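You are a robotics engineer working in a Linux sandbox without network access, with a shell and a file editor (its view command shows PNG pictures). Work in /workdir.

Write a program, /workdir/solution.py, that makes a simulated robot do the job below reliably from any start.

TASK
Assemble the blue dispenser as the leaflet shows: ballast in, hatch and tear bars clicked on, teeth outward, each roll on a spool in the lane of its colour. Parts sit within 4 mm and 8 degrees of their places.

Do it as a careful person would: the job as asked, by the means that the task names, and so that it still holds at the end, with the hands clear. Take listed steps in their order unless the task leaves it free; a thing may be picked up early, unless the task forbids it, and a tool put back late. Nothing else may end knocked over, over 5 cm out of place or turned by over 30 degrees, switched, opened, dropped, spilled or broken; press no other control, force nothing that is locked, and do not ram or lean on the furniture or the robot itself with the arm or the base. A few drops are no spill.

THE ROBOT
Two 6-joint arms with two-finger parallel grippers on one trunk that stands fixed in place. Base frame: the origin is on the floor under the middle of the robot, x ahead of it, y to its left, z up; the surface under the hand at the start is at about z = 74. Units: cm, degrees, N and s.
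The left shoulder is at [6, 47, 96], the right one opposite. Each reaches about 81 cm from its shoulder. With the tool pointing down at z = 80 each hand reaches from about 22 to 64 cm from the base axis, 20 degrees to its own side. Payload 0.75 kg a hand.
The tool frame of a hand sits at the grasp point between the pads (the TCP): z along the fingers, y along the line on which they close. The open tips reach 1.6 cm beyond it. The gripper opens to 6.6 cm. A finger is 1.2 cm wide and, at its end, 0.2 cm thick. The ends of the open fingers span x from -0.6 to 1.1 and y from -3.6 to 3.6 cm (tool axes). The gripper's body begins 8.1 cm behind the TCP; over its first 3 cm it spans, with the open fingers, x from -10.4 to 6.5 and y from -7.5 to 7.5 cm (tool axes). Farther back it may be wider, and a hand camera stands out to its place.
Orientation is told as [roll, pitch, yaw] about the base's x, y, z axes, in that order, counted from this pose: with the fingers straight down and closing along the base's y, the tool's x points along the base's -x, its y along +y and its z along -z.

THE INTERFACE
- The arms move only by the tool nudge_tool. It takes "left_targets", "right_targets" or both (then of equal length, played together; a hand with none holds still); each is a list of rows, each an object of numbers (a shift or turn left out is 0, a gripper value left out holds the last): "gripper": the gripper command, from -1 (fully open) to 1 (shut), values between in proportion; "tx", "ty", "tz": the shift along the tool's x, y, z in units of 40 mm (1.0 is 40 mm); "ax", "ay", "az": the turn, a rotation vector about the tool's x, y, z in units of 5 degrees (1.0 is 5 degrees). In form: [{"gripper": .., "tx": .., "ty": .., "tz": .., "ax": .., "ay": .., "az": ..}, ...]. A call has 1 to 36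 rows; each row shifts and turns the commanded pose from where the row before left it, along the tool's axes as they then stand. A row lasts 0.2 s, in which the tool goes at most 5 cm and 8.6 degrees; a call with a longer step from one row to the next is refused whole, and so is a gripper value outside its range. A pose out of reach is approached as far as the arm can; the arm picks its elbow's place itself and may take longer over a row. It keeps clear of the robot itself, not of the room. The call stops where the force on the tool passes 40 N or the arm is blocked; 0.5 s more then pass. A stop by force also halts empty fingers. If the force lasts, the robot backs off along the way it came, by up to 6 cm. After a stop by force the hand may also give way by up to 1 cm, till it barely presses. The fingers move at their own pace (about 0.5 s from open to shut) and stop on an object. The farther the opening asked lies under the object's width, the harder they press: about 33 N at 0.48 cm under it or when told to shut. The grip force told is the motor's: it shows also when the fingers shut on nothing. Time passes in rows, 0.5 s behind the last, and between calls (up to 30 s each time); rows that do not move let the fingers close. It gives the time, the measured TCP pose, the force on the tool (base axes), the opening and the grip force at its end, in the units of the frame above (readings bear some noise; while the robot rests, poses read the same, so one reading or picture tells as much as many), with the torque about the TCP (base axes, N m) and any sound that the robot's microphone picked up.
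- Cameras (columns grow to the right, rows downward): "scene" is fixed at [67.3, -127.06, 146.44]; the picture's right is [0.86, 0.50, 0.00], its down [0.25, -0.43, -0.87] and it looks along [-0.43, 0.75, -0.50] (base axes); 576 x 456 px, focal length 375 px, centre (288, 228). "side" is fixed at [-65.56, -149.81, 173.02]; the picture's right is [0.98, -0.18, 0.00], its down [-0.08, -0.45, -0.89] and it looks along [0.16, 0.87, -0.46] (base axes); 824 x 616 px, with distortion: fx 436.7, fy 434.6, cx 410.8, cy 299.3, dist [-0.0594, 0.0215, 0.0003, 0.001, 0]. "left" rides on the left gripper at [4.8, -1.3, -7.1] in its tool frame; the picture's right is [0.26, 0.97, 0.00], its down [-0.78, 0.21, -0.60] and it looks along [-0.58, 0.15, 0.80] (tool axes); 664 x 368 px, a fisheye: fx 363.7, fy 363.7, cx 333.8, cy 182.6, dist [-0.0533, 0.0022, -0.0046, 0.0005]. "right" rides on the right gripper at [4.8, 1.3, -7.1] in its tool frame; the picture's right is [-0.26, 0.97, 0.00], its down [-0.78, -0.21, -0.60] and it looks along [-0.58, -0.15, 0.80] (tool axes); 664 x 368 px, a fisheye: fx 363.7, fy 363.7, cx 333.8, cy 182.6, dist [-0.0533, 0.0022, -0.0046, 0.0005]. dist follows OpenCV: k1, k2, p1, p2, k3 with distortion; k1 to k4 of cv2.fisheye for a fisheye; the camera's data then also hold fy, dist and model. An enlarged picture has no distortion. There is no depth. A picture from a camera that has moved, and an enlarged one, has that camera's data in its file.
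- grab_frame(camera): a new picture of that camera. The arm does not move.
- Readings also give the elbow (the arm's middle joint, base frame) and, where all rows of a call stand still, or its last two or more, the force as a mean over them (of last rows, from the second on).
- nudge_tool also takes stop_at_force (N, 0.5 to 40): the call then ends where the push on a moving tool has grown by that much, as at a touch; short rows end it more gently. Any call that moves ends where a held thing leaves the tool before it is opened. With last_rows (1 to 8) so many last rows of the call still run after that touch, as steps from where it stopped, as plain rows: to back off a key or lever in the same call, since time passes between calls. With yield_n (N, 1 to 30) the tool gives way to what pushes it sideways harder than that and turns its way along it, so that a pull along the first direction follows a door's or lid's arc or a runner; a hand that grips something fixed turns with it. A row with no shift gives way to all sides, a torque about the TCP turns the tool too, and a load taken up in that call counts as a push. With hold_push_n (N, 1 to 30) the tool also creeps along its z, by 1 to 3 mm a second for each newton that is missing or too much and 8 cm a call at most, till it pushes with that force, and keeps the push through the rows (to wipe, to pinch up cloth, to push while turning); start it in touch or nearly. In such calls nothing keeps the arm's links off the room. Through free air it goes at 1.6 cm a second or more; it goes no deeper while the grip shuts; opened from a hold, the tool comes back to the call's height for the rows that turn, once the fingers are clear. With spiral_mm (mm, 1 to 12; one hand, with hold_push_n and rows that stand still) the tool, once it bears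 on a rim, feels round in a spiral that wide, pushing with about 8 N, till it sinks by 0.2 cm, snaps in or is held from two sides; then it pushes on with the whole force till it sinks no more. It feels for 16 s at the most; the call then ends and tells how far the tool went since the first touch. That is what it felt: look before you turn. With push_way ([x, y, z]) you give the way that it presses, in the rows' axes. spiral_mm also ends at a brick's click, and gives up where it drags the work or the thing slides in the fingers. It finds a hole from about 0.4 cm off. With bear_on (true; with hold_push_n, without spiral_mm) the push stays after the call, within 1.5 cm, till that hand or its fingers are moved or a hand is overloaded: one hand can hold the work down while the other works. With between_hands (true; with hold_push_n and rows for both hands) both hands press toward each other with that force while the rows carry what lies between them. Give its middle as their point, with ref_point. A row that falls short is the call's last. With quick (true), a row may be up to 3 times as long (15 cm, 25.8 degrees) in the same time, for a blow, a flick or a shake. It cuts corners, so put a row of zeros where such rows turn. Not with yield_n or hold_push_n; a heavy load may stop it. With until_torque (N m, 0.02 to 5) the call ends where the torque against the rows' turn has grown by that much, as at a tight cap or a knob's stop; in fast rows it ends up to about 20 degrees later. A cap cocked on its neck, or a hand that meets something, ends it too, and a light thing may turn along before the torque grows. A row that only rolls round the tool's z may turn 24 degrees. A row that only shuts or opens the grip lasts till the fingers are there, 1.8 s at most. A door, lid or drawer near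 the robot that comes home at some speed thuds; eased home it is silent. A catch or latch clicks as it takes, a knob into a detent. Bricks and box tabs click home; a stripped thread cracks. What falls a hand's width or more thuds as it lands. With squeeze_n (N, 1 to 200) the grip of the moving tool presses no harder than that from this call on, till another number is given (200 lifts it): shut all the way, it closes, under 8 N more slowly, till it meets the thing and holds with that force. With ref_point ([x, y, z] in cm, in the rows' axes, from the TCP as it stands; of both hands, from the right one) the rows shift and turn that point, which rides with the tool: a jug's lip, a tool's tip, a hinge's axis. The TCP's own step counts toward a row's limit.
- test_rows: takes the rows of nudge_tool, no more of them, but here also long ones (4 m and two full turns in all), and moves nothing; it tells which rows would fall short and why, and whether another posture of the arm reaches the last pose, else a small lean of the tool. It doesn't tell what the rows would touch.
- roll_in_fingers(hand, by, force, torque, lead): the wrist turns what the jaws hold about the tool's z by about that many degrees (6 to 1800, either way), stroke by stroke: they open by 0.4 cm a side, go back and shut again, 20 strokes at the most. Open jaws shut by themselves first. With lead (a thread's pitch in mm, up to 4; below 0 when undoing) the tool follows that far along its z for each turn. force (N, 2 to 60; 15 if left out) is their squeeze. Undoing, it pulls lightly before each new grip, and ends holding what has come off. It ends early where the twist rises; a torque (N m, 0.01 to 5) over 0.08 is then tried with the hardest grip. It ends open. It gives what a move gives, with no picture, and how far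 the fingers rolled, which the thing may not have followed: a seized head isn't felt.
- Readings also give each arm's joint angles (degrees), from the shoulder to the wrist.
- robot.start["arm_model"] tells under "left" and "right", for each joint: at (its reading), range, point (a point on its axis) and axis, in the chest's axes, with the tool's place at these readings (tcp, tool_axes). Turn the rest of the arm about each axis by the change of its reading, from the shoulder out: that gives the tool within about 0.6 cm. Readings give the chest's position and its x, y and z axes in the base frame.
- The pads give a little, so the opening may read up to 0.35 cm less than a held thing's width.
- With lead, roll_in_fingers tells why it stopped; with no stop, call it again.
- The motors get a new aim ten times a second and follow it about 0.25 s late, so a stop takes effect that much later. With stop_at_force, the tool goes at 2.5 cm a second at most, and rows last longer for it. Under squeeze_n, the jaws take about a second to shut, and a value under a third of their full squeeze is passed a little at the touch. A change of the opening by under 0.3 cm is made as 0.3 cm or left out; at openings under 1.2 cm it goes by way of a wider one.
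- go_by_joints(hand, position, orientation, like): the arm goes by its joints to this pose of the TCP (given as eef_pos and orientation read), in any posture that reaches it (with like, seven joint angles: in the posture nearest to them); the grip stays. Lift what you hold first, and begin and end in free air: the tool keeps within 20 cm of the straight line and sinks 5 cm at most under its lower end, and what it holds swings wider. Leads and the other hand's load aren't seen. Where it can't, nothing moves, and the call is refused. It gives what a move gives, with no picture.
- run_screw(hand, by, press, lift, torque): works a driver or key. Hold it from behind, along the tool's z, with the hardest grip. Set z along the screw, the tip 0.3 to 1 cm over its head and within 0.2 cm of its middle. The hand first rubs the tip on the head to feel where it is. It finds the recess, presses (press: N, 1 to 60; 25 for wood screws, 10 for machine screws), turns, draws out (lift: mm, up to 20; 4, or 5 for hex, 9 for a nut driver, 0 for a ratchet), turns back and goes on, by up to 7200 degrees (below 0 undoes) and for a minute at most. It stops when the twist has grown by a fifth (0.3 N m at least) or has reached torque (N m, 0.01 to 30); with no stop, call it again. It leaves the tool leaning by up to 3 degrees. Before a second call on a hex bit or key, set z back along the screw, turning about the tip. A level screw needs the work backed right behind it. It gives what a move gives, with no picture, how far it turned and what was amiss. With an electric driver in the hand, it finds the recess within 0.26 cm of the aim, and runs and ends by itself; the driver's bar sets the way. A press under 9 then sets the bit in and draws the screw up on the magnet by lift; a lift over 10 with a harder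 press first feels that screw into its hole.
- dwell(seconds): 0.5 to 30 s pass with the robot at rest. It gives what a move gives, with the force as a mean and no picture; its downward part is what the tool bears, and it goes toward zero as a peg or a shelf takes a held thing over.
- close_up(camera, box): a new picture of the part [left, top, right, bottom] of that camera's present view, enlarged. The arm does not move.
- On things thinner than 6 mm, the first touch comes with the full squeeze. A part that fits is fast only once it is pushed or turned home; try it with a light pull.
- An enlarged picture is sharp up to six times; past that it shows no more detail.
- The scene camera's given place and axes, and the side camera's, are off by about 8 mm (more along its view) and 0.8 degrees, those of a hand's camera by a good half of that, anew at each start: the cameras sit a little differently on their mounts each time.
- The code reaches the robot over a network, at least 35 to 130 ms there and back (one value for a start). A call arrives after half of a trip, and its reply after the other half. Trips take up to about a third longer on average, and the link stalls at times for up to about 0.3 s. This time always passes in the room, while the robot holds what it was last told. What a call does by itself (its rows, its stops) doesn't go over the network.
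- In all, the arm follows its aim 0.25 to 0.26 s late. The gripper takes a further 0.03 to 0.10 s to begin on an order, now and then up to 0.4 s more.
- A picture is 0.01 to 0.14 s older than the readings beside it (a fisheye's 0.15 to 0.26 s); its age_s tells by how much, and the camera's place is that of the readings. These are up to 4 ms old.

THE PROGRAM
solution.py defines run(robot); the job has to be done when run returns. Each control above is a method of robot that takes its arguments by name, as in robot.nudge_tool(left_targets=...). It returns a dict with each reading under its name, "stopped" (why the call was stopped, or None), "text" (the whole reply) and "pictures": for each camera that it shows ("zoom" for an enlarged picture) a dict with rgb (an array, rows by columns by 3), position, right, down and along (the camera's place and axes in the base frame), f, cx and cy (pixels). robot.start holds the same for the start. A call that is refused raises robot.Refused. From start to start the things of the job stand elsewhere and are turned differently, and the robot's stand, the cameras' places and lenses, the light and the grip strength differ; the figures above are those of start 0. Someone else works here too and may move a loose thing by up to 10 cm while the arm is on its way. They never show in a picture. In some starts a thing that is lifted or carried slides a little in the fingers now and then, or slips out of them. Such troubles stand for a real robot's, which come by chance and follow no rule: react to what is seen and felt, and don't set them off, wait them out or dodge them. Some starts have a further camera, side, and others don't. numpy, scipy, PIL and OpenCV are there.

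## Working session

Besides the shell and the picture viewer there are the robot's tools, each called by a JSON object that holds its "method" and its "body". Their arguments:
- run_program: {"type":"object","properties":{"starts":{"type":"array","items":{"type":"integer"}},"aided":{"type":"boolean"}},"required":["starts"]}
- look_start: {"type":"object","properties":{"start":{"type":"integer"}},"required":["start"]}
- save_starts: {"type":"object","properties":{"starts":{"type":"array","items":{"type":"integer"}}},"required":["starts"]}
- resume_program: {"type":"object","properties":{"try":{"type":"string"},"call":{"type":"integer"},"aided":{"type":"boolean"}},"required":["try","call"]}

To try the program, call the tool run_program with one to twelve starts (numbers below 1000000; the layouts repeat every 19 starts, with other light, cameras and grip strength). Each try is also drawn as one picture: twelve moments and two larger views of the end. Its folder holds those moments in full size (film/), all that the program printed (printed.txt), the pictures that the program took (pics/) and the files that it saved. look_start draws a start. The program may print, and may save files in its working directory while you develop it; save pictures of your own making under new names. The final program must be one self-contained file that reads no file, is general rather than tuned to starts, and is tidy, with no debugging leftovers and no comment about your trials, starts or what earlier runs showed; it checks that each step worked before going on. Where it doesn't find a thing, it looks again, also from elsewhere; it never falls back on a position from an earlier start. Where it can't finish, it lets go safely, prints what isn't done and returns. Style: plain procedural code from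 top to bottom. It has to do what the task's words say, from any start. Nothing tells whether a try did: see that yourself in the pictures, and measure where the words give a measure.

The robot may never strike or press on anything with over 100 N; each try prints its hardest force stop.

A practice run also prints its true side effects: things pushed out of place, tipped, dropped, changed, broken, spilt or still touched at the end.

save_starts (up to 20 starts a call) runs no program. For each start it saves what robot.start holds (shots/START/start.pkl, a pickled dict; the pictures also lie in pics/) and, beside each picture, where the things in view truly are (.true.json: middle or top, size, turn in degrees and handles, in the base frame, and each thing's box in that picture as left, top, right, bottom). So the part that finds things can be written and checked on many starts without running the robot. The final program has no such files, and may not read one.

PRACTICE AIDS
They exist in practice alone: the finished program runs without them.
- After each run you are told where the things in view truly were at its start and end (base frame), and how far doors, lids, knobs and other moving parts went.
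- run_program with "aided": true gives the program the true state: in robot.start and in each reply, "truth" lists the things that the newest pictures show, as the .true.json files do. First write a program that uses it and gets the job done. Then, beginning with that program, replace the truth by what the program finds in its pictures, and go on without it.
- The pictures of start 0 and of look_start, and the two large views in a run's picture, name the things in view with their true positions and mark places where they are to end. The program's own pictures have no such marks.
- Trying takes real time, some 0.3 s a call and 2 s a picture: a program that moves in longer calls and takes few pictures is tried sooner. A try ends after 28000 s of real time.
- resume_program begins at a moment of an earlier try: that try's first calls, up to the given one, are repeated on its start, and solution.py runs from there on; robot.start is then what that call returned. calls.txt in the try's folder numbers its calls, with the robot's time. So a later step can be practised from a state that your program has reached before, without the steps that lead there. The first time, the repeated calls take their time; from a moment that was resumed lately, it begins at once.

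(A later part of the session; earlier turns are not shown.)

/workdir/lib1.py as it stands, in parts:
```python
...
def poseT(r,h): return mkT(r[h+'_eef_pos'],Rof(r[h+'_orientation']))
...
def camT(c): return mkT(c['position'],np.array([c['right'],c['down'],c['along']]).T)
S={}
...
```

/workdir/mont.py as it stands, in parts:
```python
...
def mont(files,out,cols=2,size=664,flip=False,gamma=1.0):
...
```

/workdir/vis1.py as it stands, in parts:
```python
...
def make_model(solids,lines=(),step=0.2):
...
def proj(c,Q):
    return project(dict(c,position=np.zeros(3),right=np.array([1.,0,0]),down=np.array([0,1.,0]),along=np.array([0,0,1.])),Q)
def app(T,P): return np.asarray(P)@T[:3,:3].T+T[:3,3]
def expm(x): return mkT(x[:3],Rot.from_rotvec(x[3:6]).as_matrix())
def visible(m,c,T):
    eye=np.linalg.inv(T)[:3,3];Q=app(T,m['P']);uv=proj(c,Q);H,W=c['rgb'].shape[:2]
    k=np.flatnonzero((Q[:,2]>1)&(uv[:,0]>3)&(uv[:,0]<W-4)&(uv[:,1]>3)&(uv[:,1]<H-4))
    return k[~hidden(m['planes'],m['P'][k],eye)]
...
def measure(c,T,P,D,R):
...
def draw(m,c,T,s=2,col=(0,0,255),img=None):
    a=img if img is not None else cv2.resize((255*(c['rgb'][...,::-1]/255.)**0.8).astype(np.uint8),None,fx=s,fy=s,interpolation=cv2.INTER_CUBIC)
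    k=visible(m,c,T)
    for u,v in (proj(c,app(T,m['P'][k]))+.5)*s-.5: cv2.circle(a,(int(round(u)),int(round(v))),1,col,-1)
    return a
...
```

View /workdir/v/a.png

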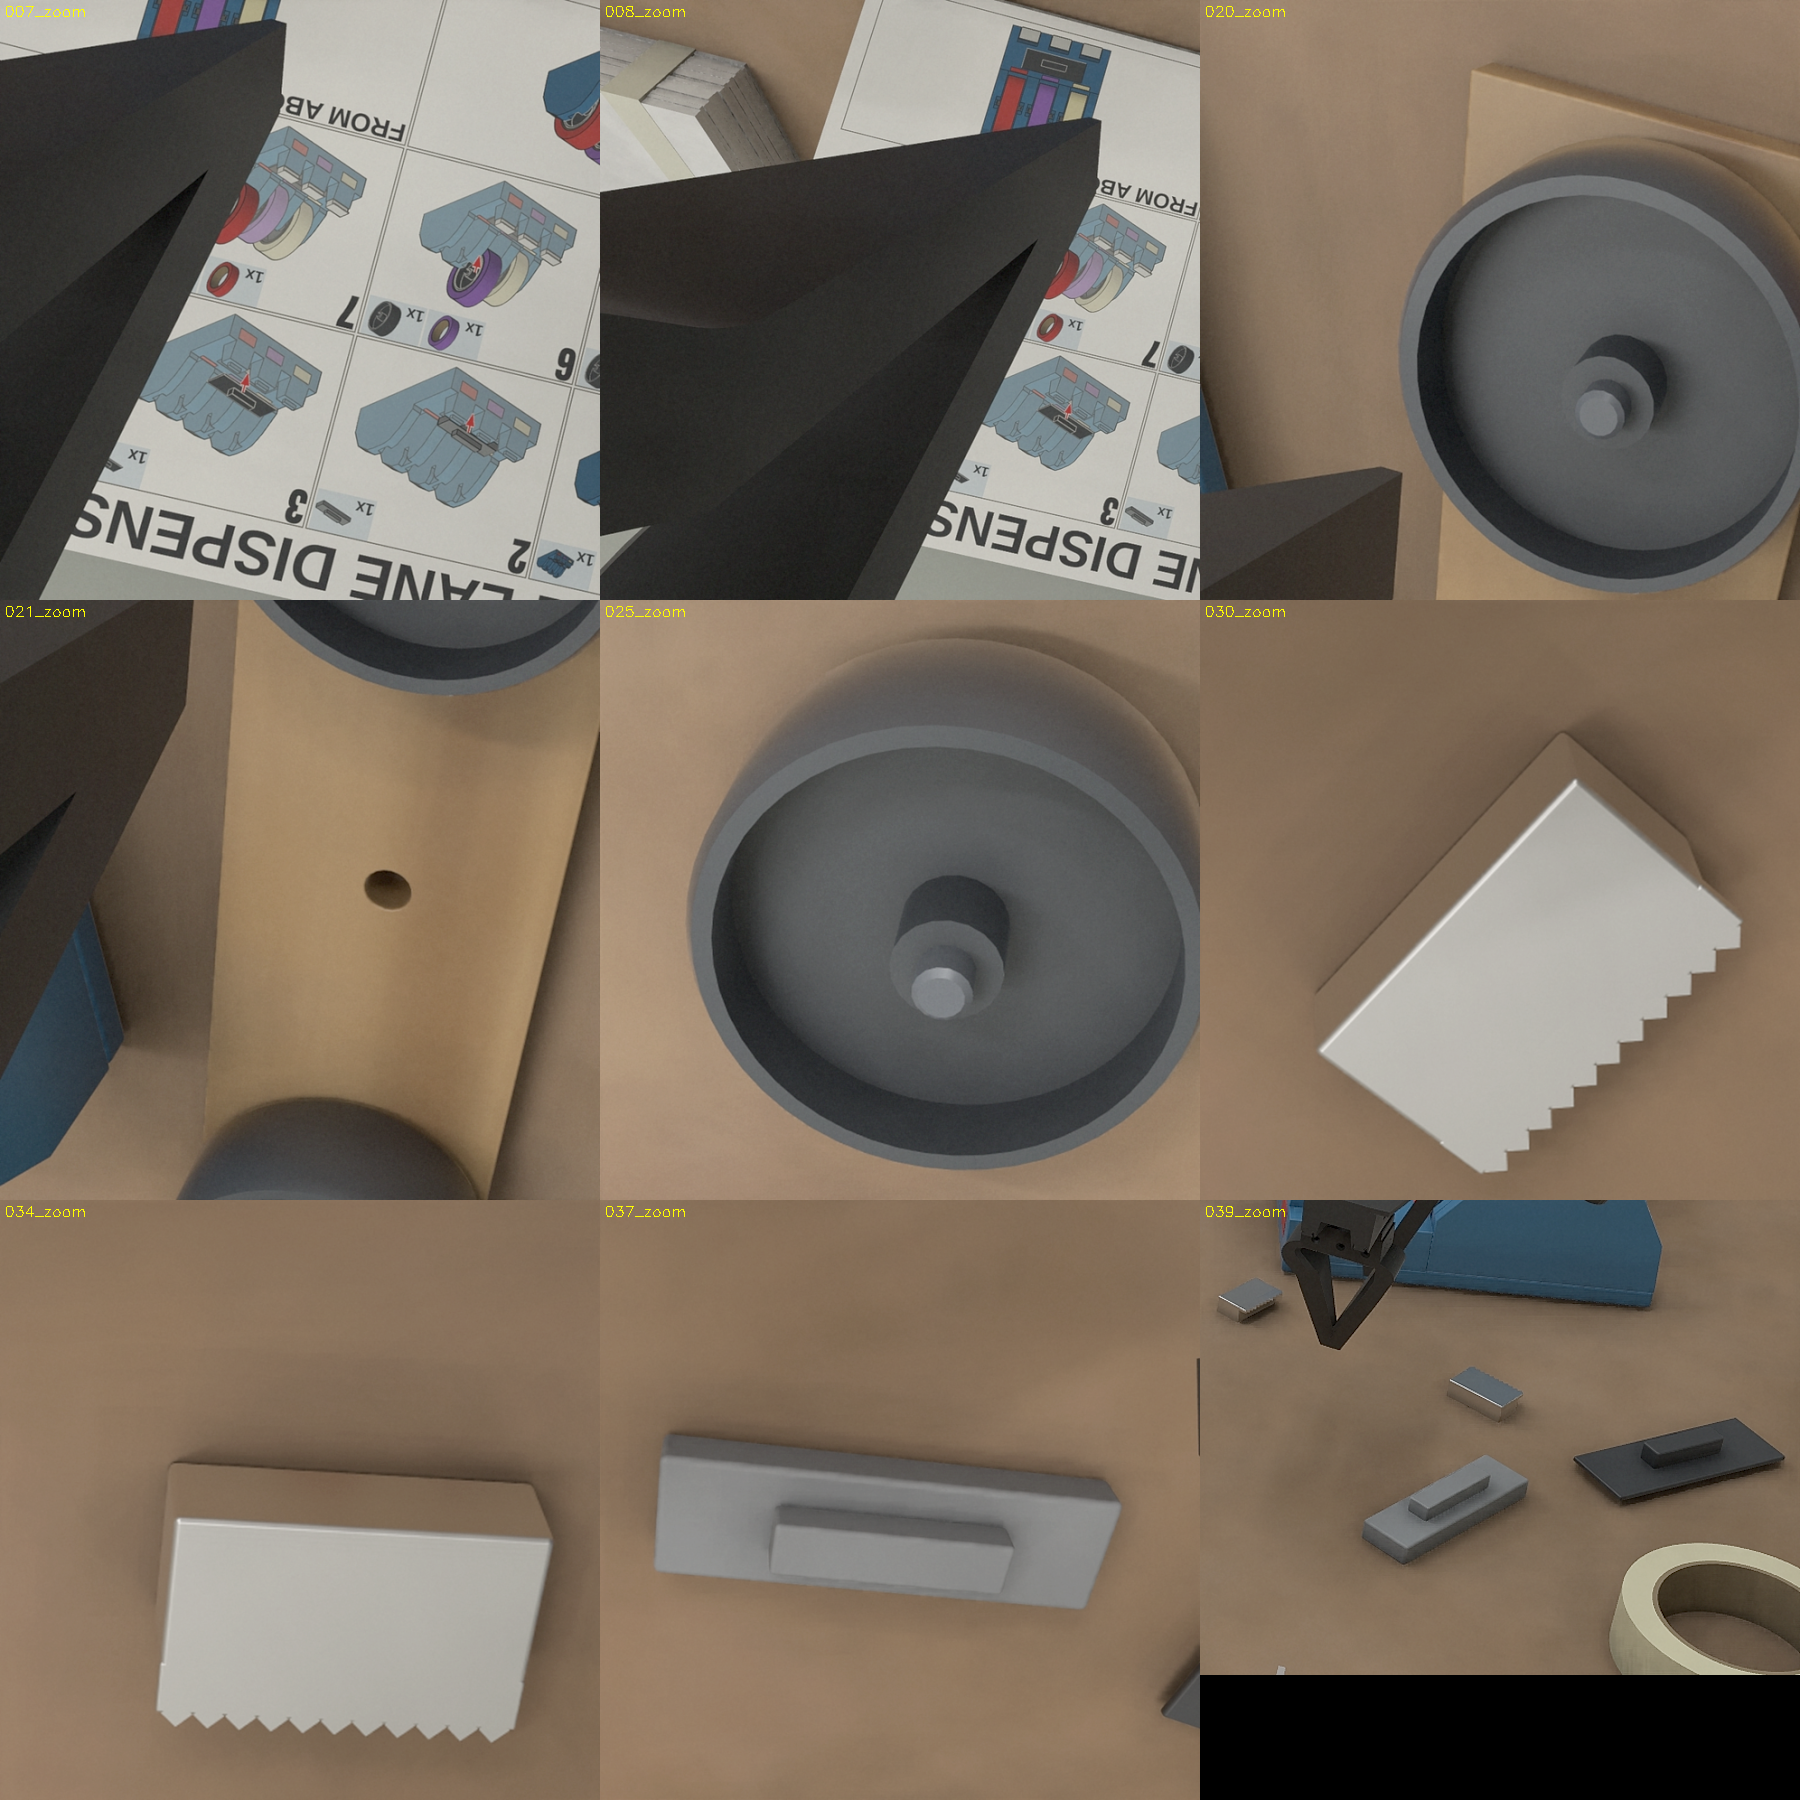

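```bash
cd /workdir && cat an4.py && python3 - <<'E'
import pickle
exec(open('lib1.py').read())
from mont import mont
L=pickle.load(open('runs/007_start9/log.pkl','rb'))
P=[e for e in L if e['kind']=='pic' and e['tag'].startswith('finger')]
for e in P: print(e['h'],e['tag'],e['box'],e['cam']['f'],e['cam']['cx'],e['cam']['cy'],e['r'][e['h']+'_opening'])
mont([e['cam']['rgb'][...,::-1] for e in P],'v/a.png',4,500,gamma=0.5)
E
```

```text
exec(open('lib1.py').read())
from scipy.optimize import least_squares
def expm(x): return mkT(x[:3],Rot.from_rotvec(x[3:6]).as_matrix())
def logm(T): return np.r_[T[:3,3],Rot.from_matrix(T[:3,:3]).as_rotvec(degrees=True)]
O=pickle.load(open('cal_obs.pkl','rb'))
def grav(h,q):
    R=np.eye(3);p=SH[h].copy();A=[];P=[];C=[]
    for ax,a,off,com in zip('zyyzyz',q,([0,0,0],[5.955,0,30],[0,0,30],[0,0,0],[0,0,19.97],[0,0,0]),([0,0,0],[2,0,20],[0,0,10.5],[0,0,-5],[0,0,4.7],[-1,0,-8])):
        A.append(R[:,'xyz'.index(ax)]);P.append(p.copy());R=R@rot(ax,a);C.append(p+R@com);p=p+R@off
    M=[0,.79,.32,.41,.115,.55]
    return np.array([sum(A[i]@np.cross(C[j]-P[i],[0,0,-9.81*M[j]]) for j in range(i,6))/100 for i in range(6)])
def run(use):
  print('=====',use)
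  for s,obs in O.items():
    for o in obs:
        o['qq']=ik(o['h'],o['Tr']);o['g']=grav(o['h'],o['qq']);o['mt']=np.linalg.inv(o['Tr'])@o['camT']
    sig=np.r_[[2]*6,[.5]*3,[.5]*3,[.3]*6,[.3]*3,[.5]*3,[.01]*6,[1]*6]*np.repeat([1,1,'flex' in use,'base' in use,'gain' in use,'play' in use],6)
    def res(x,raw=False):
        TB=obs[0]['TB']@mkT([x[0],x[1],0],rot('z',x[2]));r=[]
        for o in obs:
            y=x[3:].reshape(2,-1)[int(o['h']=='left')]*sig
            q=o['qq']+y[:6]+y[12:18]*o['g']+y[24:30]*o['qq']+y[30:36]*np.tanh(o['g']/.05)
            Bs=mkT(SH[o['h']])@expm(y[18:24]*[1,1,1,.01745,.01745,.01745])@mkT(-SH[o['h']])
            Tt=Bs@fk(o['h'],q);Tc=Tt@o['mt']@expm(y[6:12]*[1,1,1,.01745,.01745,.01745])
            r.append(logm(np.linalg.inv(Tc@np.linalg.inv(o['mt']))@TB@np.linalg.inv(o['T'])@np.linalg.inv(o['mt'])))
        if raw: return np.array(r)
        return np.r_[(np.array(r)/[.03,.03,.03,.1,.1,.1]).ravel(),x[3:]]
    so=least_squares(res,np.zeros(75),max_nfev=6)
    print(s,'rms',np.std(res(so.x,True),axis=0).round(3).tolist(),'body',so.x[:3])
    for y in so.x[3:].reshape(2,-1)*sig: print('   ',' | '.join(str(v.round(3 if i==4 else 2).tolist()) for i,v in enumerate(y.reshape(6,6)) if np.any(v)))
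run(());run(('flex',));run(('flex','base','gain','play'))
right finger 6.6 [149, 0, 517, 368] 516.4 333.7 328.6 6.6
right finger 4.0 [149, 0, 517, 368] 516.4 333.7 328.6 4.0
right finger 2.0 [149, 0, 517, 368] 516.4 333.7 328.6 2.0
right finger 2.0 [263, 80, 403, 220] 1645.9 335.9 488.9 2.0
right finger 0.0 [149, 0, 517, 368] 516.4 333.7 328.6 0.0
left finger 6.6 [148, 0, 516, 368] 516.1 336.0 328.6 6.6
left finger 4.0 [148, 0, 516, 368] 516.1 336.0 328.6 4.0
left finger 2.0 [148, 0, 516, 368] 516.1 336.0 328.6 2.0
left finger 2.0 [262, 78, 402, 218] 1644.0 340.6 498.6 2.0
left finger 0.0 [148, 0, 516, 368] 516.1 336.0 328.6 0.0
```

View /workdir/v/a.png

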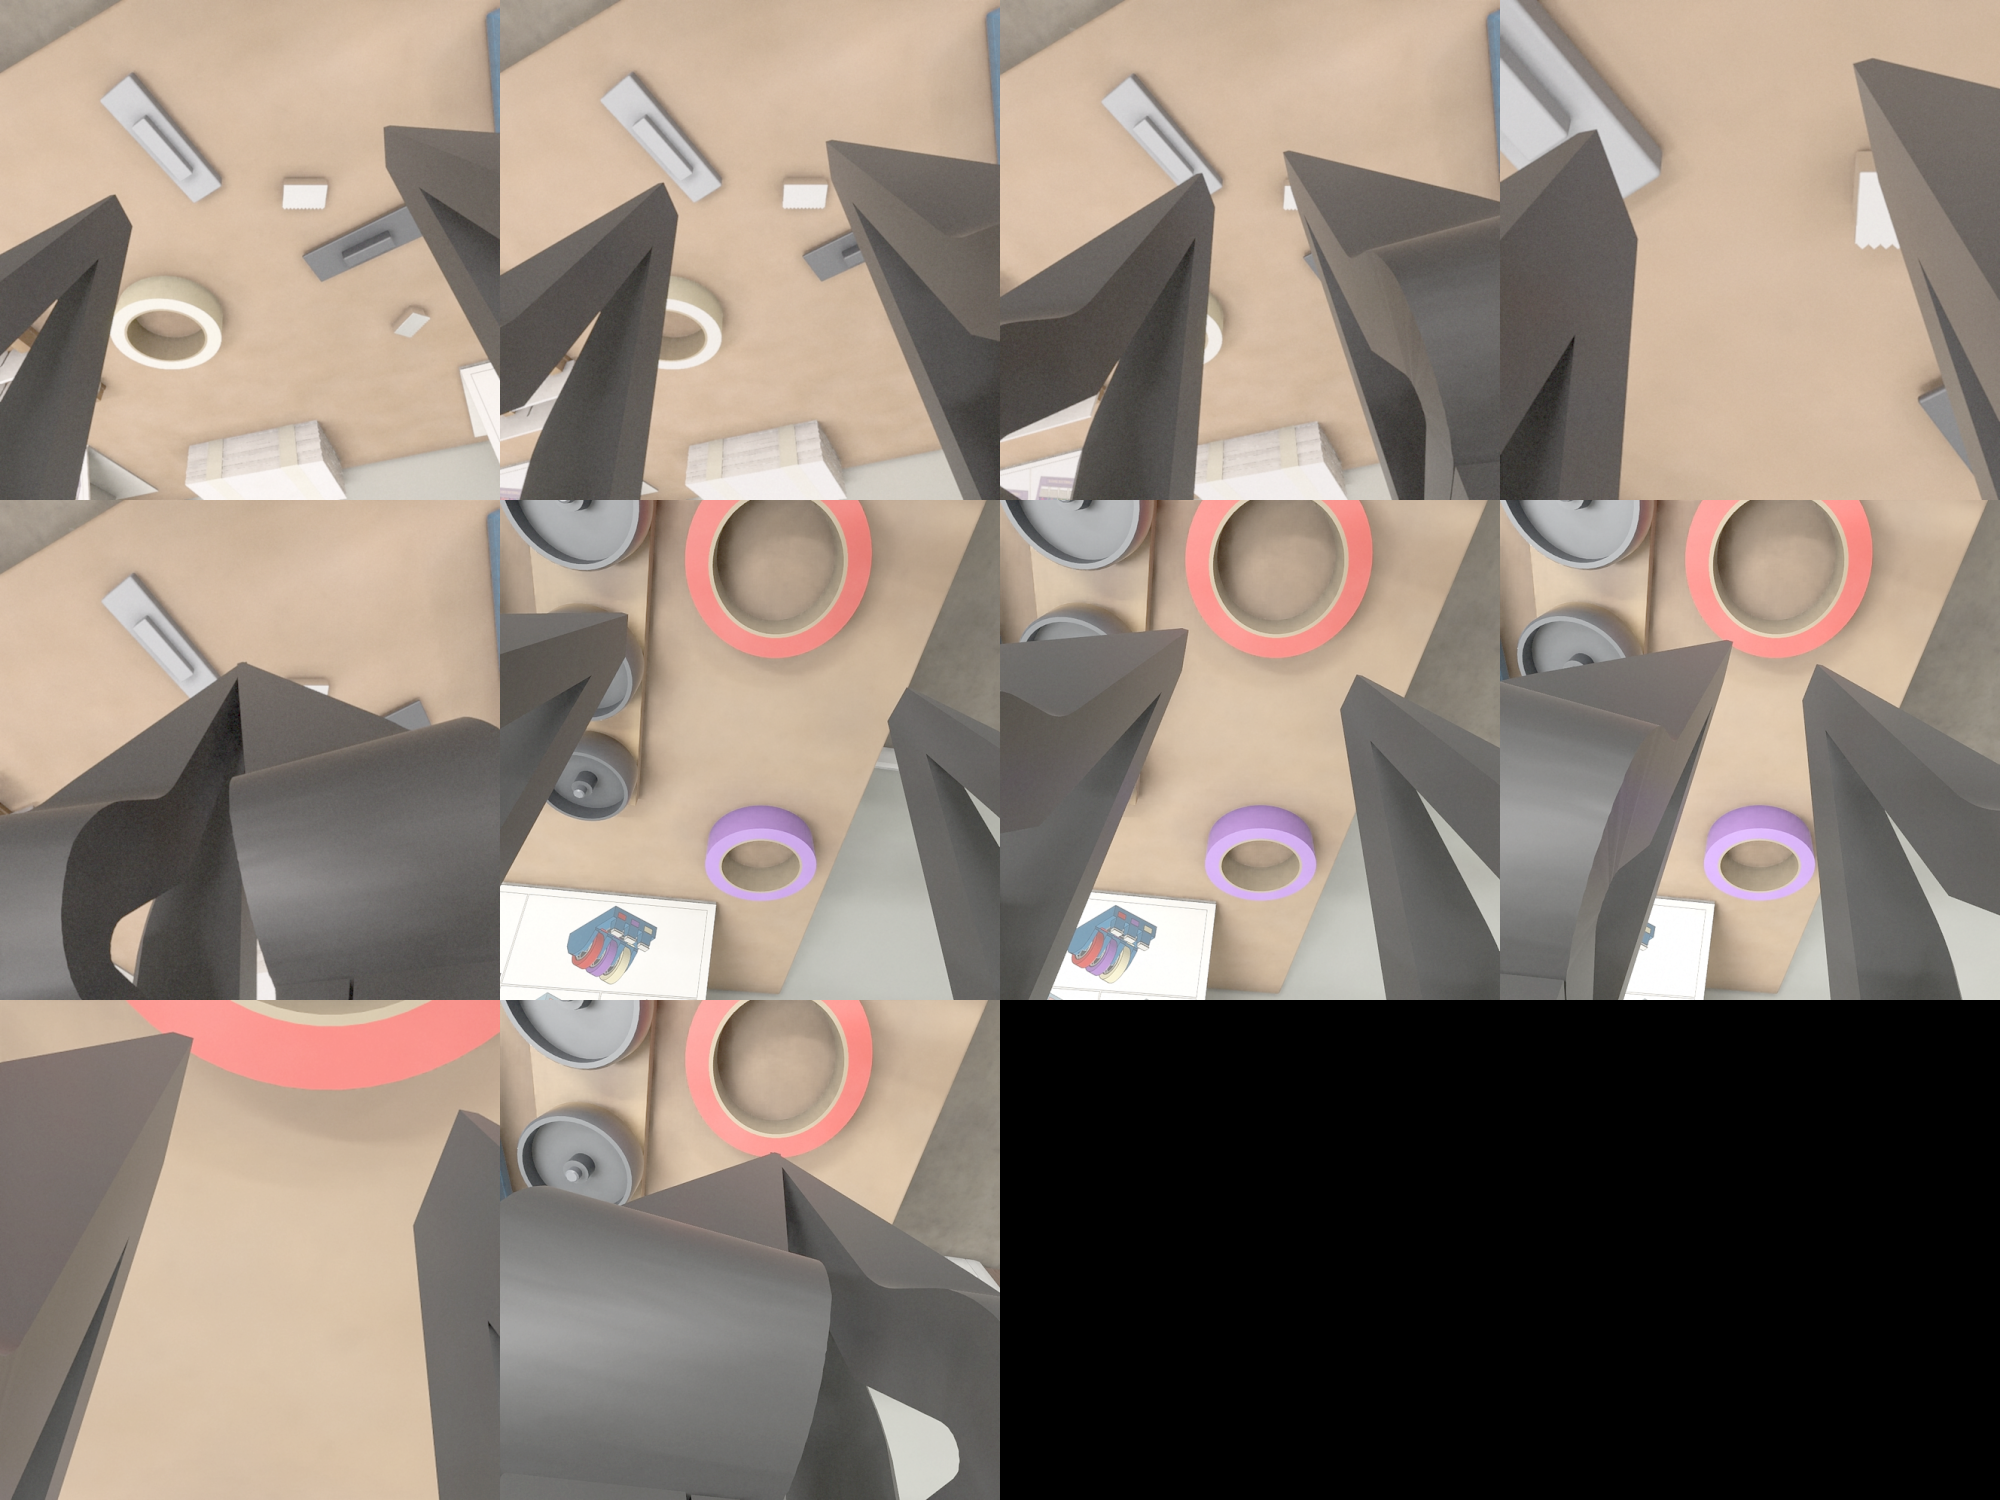

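```bash
cd /workdir && cat > fing1.py <<'E'
exec(open('lib1.py').read());exec(open('vis1.py').read())
from mont import mont
from scipy.optimize import least_squares
L=pickle.load(open('runs/007_start9/log.pkl','rb'))
P=[e for e in L if e['kind']=='pic' and e['tag'].startswith('finger') and e['r'][e['h']+'_opening']>0]
FP=dict(xa=.45,xb=-.45,t=.2,sa=.3,sb=.3,so=.35,si=0.,y0=0.,sa2=.3)
def finger(p,w,Ln=3.6):
    g=type('o',(),p);S=[]
    for s in (-1,1):
        S.append([(x,s*(w/2+y),z) for x,y,z in [(g.xa,g.y0,1.6),(g.xb,g.y0,1.6),(g.xa,g.t,1.6),(g.xb,g.t,1.6),
          (g.xa+Ln*g.sa,g.y0+Ln*g.si,1.6-Ln),(g.xb-Ln*g.sb,g.y0+Ln*g.si,1.6-Ln),(g.xa+Ln*g.sa,g.t+Ln*g.so,1.6-Ln),(g.xb-Ln*g.sb,g.t+Ln*g.so,1.6-Ln)]])
    return S
def fmodel(p,w):
    m=make_model(finger(p,w),step=0.08);k=(m['P'][:,2]>-1.9)
    return {a:(b[k] if a!='planes' else b) for a,b in m.items()}
M={}
for e in P:
    h=e['h'];M[h]=np.linalg.inv(poseT(e['r'],h))@camT(e['cam'])
# hand-picked corners for a first guess
def first():
    pts=[(6.6,-1,'a',(153,259)),(6.6,-1,'b',(175,300)),(6.6,1,'a',(510,170)),(6.6,1,'b',(512,220)),(4,-1,'a',(217,242)),(4,-1,'b',(237,286)),(4,1,'a',(433,188)),(4,1,'b',(440,236)),(2,-1,'a',(268,230)),(2,-1,'b',(285,275)),(2,1,'a',(377,202))]
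    c=P[0]['cam']
    def r(x):
        T=np.linalg.inv(M['right']@expm(x[:6]*[1,1,1,.01745,.01745,.01745]))
        return np.r_[np.ravel([proj(c,app(T,[[x[6]*(1 if k=='a' else -1),s*(w/2+x[7]),1.6]]))[0]-uv for w,s,k,uv in pts]),x[3:6]/.5]
    so=least_squares(r,np.r_[np.zeros(6),.45,0]);print(so.x,so.fun);return so.x
x=first()
print(M['right']@expm(x[:6]*[1,1,1,.01745,.01745,.01745]))
E
python3 fing1.py
```

```text
[0.01 0.42 0.36 0.02 0.16 0.26 0.48 0.01] [ 0.06 -0.22  0.3   0.04 -0.8  -0.9   0.51  0.11  0.12  0.65 -0.73 -0.41  0.08  0.27  0.78  1.11  0.21 -0.21 -0.22 -0.91 -0.26  0.46  0.03  0.32  0.52]
[[-0.26 -0.77 -0.58  4.22]
 [ 0.97 -0.21 -0.15  1.18]
 [-0.   -0.6   0.8  -7.05]
 [ 0.    0.    0.    1.  ]]
```

```bash
cd /workdir && cat >> fing1.py <<'E'
M0=dict(M);FP.update(xa=.48,xb=-.48,sa=.2,sb=.3,so=.25)
X={'right':x[:6].copy(),'left':np.zeros(6)}
sc=np.array([1,1,1,.01745,.01745,.01745])
def Tof(h,X): return np.linalg.inv(M0[h]@expm(X[h]*sc))
def show():
    mont([draw(fmodel(FP,e['r'][e['h']+'_opening']),e['cam'],Tof(e['h'],X),1) for e in P],'v/a.png',4,500,gamma=.6)
show()
E
python3 fing1.py
```

```text
[0.01 0.42 0.36 0.02 0.16 0.26 0.48 0.01] [ 0.06 -0.22  0.3   0.04 -0.8  -0.9   0.51  0.11  0.12  0.65 -0.73 -0.41  0.08  0.27  0.78  1.11  0.21 -0.21 -0.22 -0.91 -0.26  0.46  0.03  0.32  0.52]
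[[-0.26 -0.77 -0.58  4.22]
 [ 0.97 -0.21 -0.15  1.18]
 [-0.   -0.6   0.8  -7.05]
 [ 0.    0.    0.    1.  ]]
```

View /workdir/v/a.png

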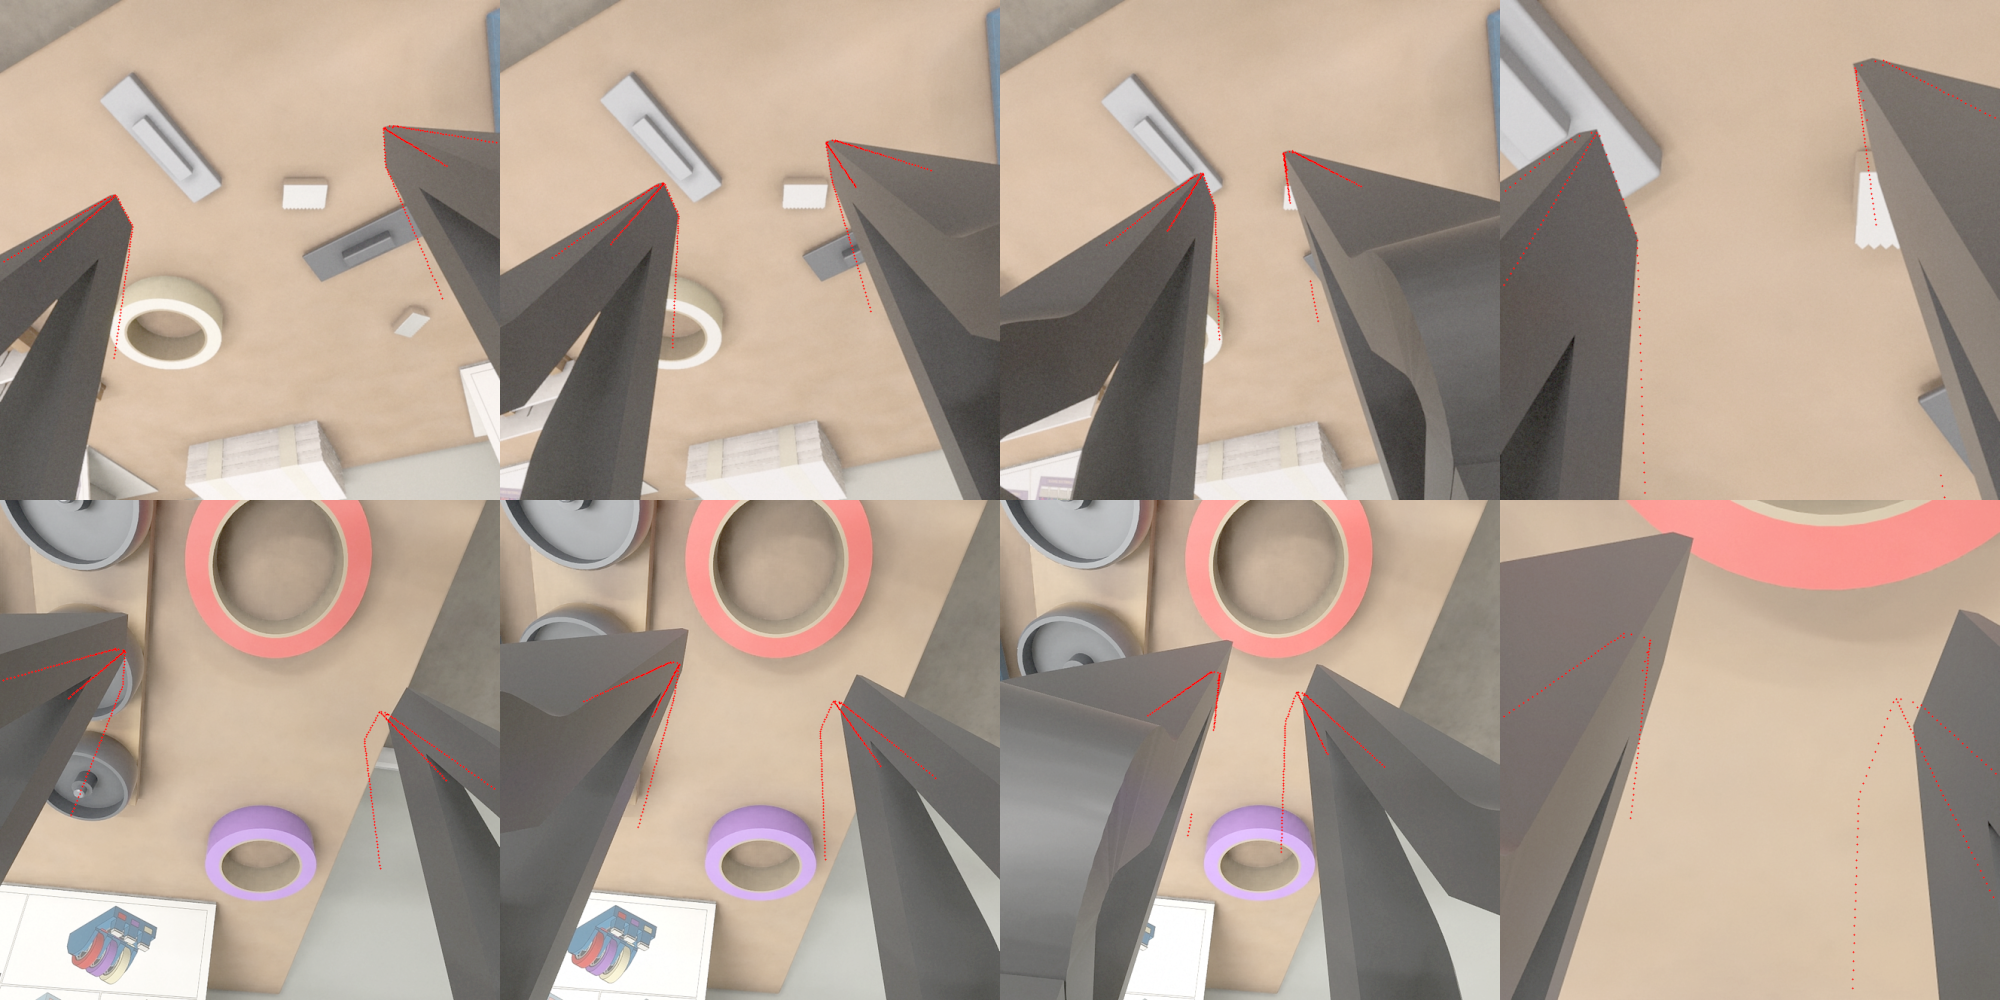

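```bash
cd /workdir && cat >> fing1.py <<'E'
FP.update(sa=.3,sb=.2,so=.27,t=.1,si=.03)
X['left']=np.array([-.3,.55,0.1,0,0,0])
keys=['xa','xb','t','sa','sb','so','si','y0']
for R in (25,20,15,10,8,6,4,3,3):
    obs=[]
    for e in P:
        w=e['r'][e['h']+'_opening'];m=fmodel(FP,w);T=Tof(e['h'],X);c=e['cam'];k=visible(m,c,T)
        uv,n,off,wt=measure(c,T,m['P'][k],m['D'][k],R)
        obs.append((e,w,m['I'][k],m['J'][k],m['t'][k],uv+n*off[:,None],n,wt/(1+(off/(.3*R))**2)))
    def res(x):
        p=dict(FP,**dict(zip(keys,x[12:])));XX={'right':x[:6],'left':x[6:12]};r=[]
        for e,w,I,J,t,tg,n,wt in obs:
            V=np.array(finger(p,w)).reshape(-1,3);Q=V[I]*(1-t)+V[J]*t
            r.append(((proj(e['cam'],app(Tof(e['h'],XX),Q))-tg)*n).sum(1)*np.sqrt(wt))
        return np.r_[np.concatenate(r),x[3:6]*3,x[9:12]*3,(p['xa']+p['xb'])*100]
    so=least_squares(res,np.r_[X['right'],X['left'],[FP[k] for k in keys]],max_nfev=5)
    X={'right':so.x[:6],'left':so.x[6:12]};FP.update(zip(keys,so.x[12:]))
    print(R,so.x.round(3).tolist(),np.std(so.fun))
show()
for h in X: print(h,M0[h]@expm(X[h]*sc))
E
python3 fing1.py
```

```text
[0.01 0.42 0.36 0.02 0.16 0.26 0.48 0.01] [ 0.06 -0.22  0.3   0.04 -0.8  -0.9   0.51  0.11  0.12  0.65 -0.73 -0.41  0.08  0.27  0.78  1.11  0.21 -0.21 -0.22 -0.91 -0.26  0.46  0.03  0.32  0.52]
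[[-0.26 -0.77 -0.58  4.22]
 [ 0.97 -0.21 -0.15  1.18]
 [-0.   -0.6   0.8  -7.05]
 [ 0.    0.    0.    1.  ]]
25 [0.083, 0.239, 0.224, -1.262, -0.26, 0.746, -0.12, 0.544, 0.37, 0.28, -1.298, -0.4, 0.484, -0.484, 0.153, 0.304, 0.192, 0.277, 0.034, 0.018] 3.344441717997908
20 [0.125, 0.137, 0.218, -1.908, -0.504, 0.927, -0.239, 0.475, 0.56, -0.192, -0.621, -0.673, 0.481, -0.481, 0.165, 0.291, 0.202, 0.317, 0.04, 0.017] 2.5698779223657957
15 [0.199, 0.119, 0.313, -1.952, -0.914, 0.748, -0.364, 0.456, 0.77, -0.309, 0.147, -0.704, 0.478, -0.478, 0.151, 0.259, 0.239, 0.378, 0.051, 0.004] 1.7977627425235874
10 [0.243, 0.16, 0.374, -1.599, -1.158, 0.532, -0.422, 0.408, 0.874, -0.654, 0.502, -0.728, 0.483, -0.483, 0.156, 0.238, 0.259, 0.402, 0.056, -0.004] 1.2514882340170301
8 [0.249, 0.195, 0.39, -1.335, -1.186, 0.428, -0.433, 0.396, 0.899, -0.763, 0.558, -0.694, 0.489, -0.489, 0.16, 0.229, 0.263, 0.405, 0.057, -0.006] 1.0197539759068877
6 [0.253, 0.262, 0.4, -0.913, -1.196, 0.324, -0.444, 0.449, 0.915, -0.416, 0.615, -0.603, 0.492, -0.492, 0.159, 0.22, 0.267, 0.406, 0.056, -0.006] 0.8282565458783511
4 [0.246, 0.306, 0.402, -0.637, -1.145, 0.246, -0.45, 0.491, 0.922, -0.146, 0.646, -0.534, 0.493, -0.493, 0.158, 0.215, 0.269, 0.406, 0.055, -0.007] 0.6122704971241559
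3 [0.232, 0.329, 0.399, -0.497, -1.051, 0.198, -0.454, 0.51, 0.924, -0.02, 0.667, -0.498, 0.494, -0.494, 0.158, 0.212, 0.269, 0.407, 0.055, -0.007] 0.48548717160354343
3 [0.219, 0.335, 0.394, -0.456, -0.968, 0.176, -0.456, 0.511, 0.923, -0.002, 0.676, -0.482, 0.495, -0.495, 0.159, 0.211, 0.267, 0.407, 0.055, -0.007] 0.4784011866638067
right [[-0.27 -0.77 -0.58  4.21]
 [ 0.96 -0.21 -0.17  1.39]
 [ 0.01 -0.6   0.8  -6.97]
 [ 0.    0.    0.    1.  ]]
left [[ 0.27 -0.77 -0.57  3.76]
 [ 0.96  0.21  0.16 -1.48]
 [-0.   -0.6   0.8  -6.76]
 [ 0.    0.    0.    1.  ]]
```

View /workdir/v/a.png

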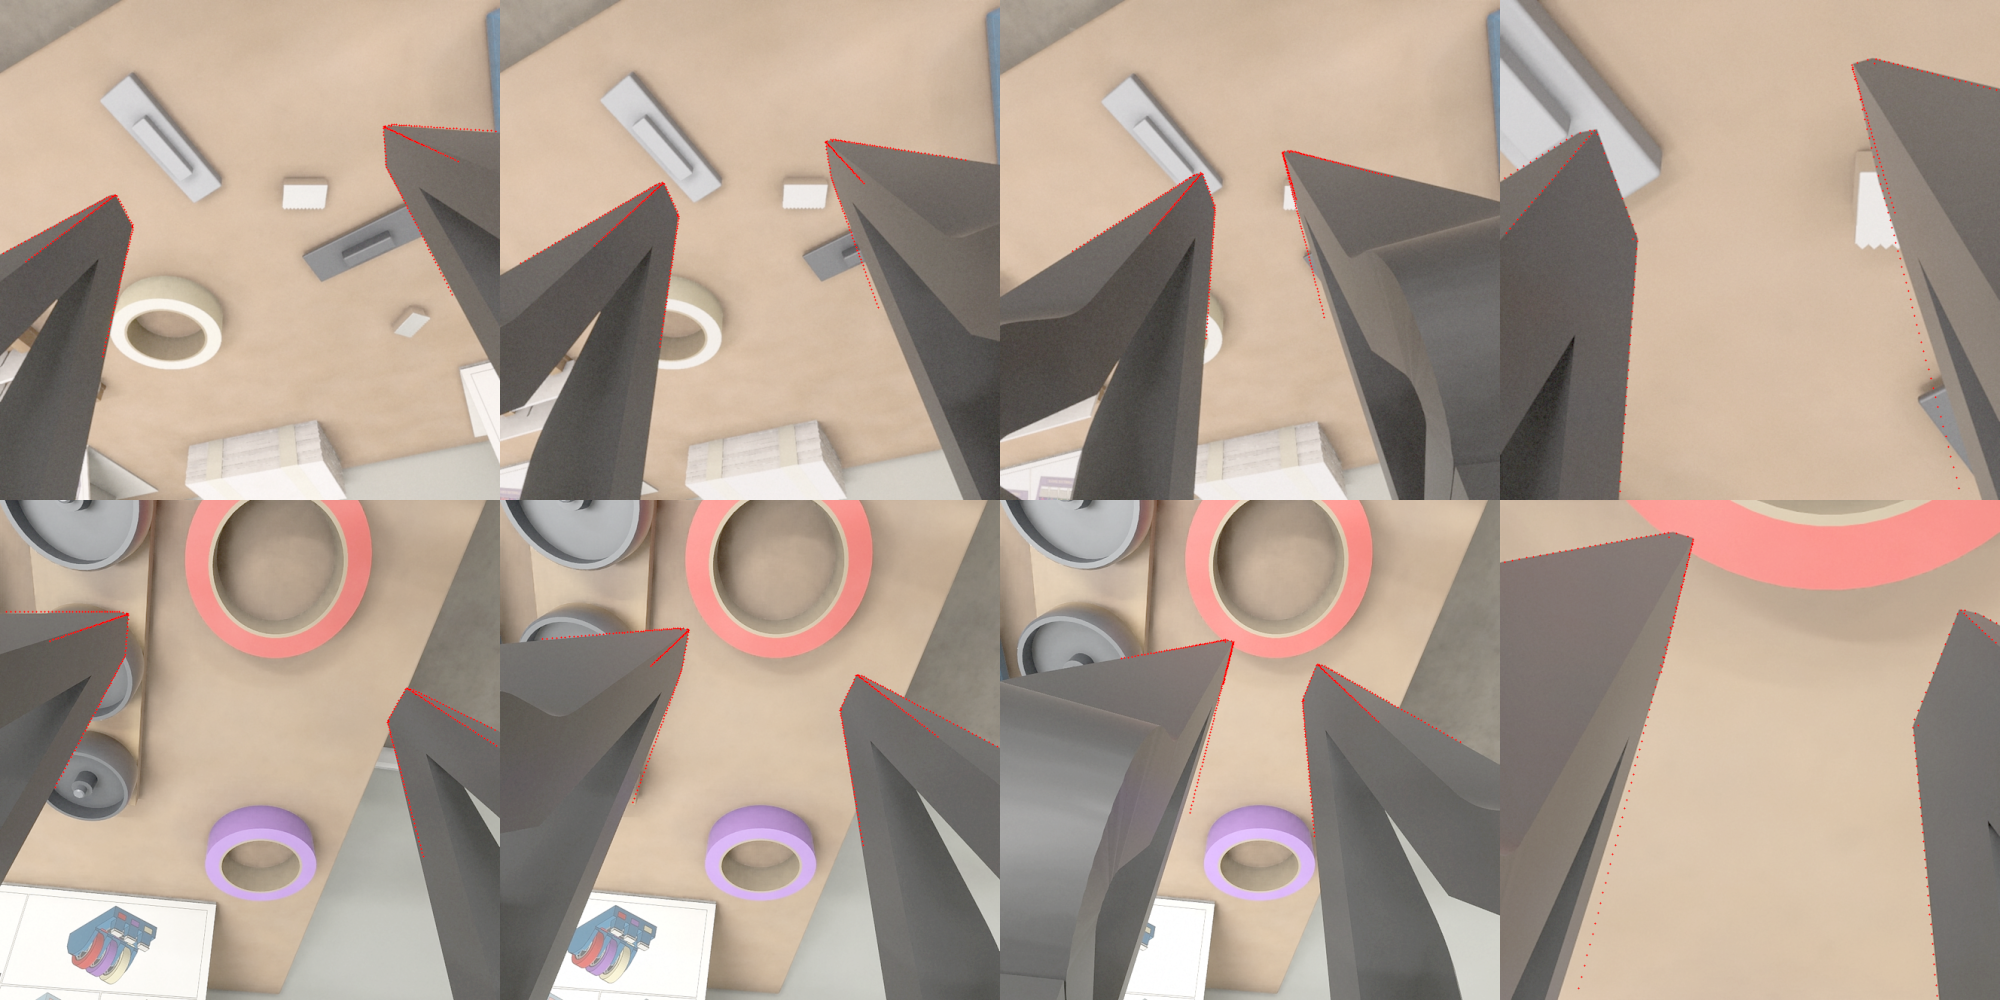

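```bash
cd /workdir && sed -i 's/FP.update(sa=.3,sb=.2,so=.27,t=.1,si=.03)/FP.update(sa=.3,sb=.3,so=.33,t=.15,si=.09)/; s/X\[.left.\]=np.array(\[-.3,.55,0.1,0,0,0\])/X["left"]=np.array([-.4,.5,0.85,0,0,0])/; s/x\[3:6\]\*3,x\[9:12\]\*3/x[3:6]*10,x[9:12]*10/; s/for R in (25,20,15,10,8,6,4,3,3)/for R in (25,25,20,20,15,15,10,10,8,6,4,3,3,3)/' fing1.py && python3 fing1.py
```

```text
[0.01 0.42 0.36 0.02 0.16 0.26 0.48 0.01] [ 0.06 -0.22  0.3   0.04 -0.8  -0.9   0.51  0.11  0.12  0.65 -0.73 -0.41  0.08  0.27  0.78  1.11  0.21 -0.21 -0.22 -0.91 -0.26  0.46  0.03  0.32  0.52]
[[-0.26 -0.77 -0.58  4.22]
 [ 0.97 -0.21 -0.15  1.18]
 [-0.   -0.6   0.8  -7.05]
 [ 0.    0.    0.    1.  ]]
25 [0.19, 0.347, 0.395, -0.316, -0.836, 0.364, -0.524, 0.44, 0.853, -0.467, 1.05, -0.602, 0.483, -0.483, 0.219, 0.307, 0.345, 0.187, 0.097, -0.009] 2.7379636733829136
25 [0.195, 0.403, 0.335, -0.099, -0.86, 0.406, -0.491, 0.486, 0.852, -0.217, 0.901, -0.89, 0.483, -0.483, 0.225, 0.303, 0.329, 0.195, 0.089, -0.003] 2.7369508163062632
20 [0.196, 0.404, 0.323, -0.122, -0.864, 0.386, -0.486, 0.516, 0.852, -0.048, 0.877, -0.994, 0.483, -0.483, 0.214, 0.302, 0.326, 0.205, 0.087, -0.002] 2.3637725956389546
20 [0.193, 0.406, 0.315, -0.13, -0.845, 0.4, -0.483, 0.528, 0.852, 0.022, 0.873, -1.058, 0.485, -0.485, 0.204, 0.303, 0.322, 0.208, 0.086, -0.0] 2.3394333134897263
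15 [0.187, 0.399, 0.316, -0.168, -0.814, 0.409, -0.479, 0.526, 0.854, 0.015, 0.846, -1.041, 0.486, -0.486, 0.197, 0.304, 0.32, 0.21, 0.085, -0.001] 1.9753964181721764
15 [0.187, 0.4, 0.316, -0.17, -0.81, 0.417, -0.478, 0.526, 0.855, 0.012, 0.842, -1.043, 0.486, -0.486, 0.193, 0.304, 0.319, 0.21, 0.085, -0.001] 1.9579330315363805
10 [0.181, 0.394, 0.32, -0.195, -0.773, 0.41, -0.473, 0.523, 0.857, -0.006, 0.807, -0.993, 0.487, -0.487, 0.188, 0.305, 0.318, 0.211, 0.085, -0.001] 1.4932398582395925
10 [0.18, 0.393, 0.324, -0.189, -0.771, 0.396, -0.472, 0.521, 0.86, -0.017, 0.796, -0.963, 0.489, -0.489, 0.185, 0.305, 0.318, 0.213, 0.085, -0.001] 1.4811008023363539
8 [0.179, 0.39, 0.327, -0.204, -0.761, 0.377, -0.47, 0.517, 0.862, -0.039, 0.785, -0.925, 0.49, -0.49, 0.182, 0.305, 0.319, 0.213, 0.085, -0.001] 1.2575100948428
6 [0.174, 0.384, 0.33, -0.234, -0.725, 0.339, -0.468, 0.516, 0.866, -0.037, 0.77, -0.878, 0.49, -0.49, 0.181, 0.305, 0.319, 0.214, 0.085, -0.002] 1.005830161605184
4 [0.157, 0.377, 0.334, -0.268, -0.619, 0.282, -0.463, 0.523, 0.87, 0.014, 0.733, -0.815, 0.491, -0.491, 0.18, 0.304, 0.319, 0.215, 0.084, -0.002] 0.727716478419056
3 [0.14, 0.371, 0.341, -0.288, -0.511, 0.211, -0.46, 0.53, 0.875, 0.062, 0.706, -0.751, 0.491, -0.491, 0.18, 0.302, 0.321, 0.216, 0.084, -0.003] 0.5767947090534601
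3 [0.129, 0.364, 0.351, -0.311, -0.441, 0.142, -0.461, 0.532, 0.882, 0.086, 0.705, -0.687, 0.491, -0.491, 0.18, 0.3, 0.325, 0.219, 0.085, -0.004] 0.5605297311821318
3 [0.122, 0.357, 0.361, -0.33, -0.391, 0.092, -0.463, 0.532, 0.888, 0.096, 0.71, -0.631, 0.491, -0.491, 0.18, 0.298, 0.329, 0.223, 0.086, -0.006] 0.5456163049196789
right [[-0.26 -0.77 -0.58  4.24]
 [ 0.97 -0.21 -0.16  1.3 ]
 [ 0.   -0.6   0.8  -7.01]
 [ 0.    0.    0.    1.  ]]
left [[ 0.27 -0.77 -0.57  3.76]
 [ 0.96  0.22  0.16 -1.48]
 [-0.   -0.6   0.8  -6.8 ]
 [ 0.    0.    0.    1.  ]]
```

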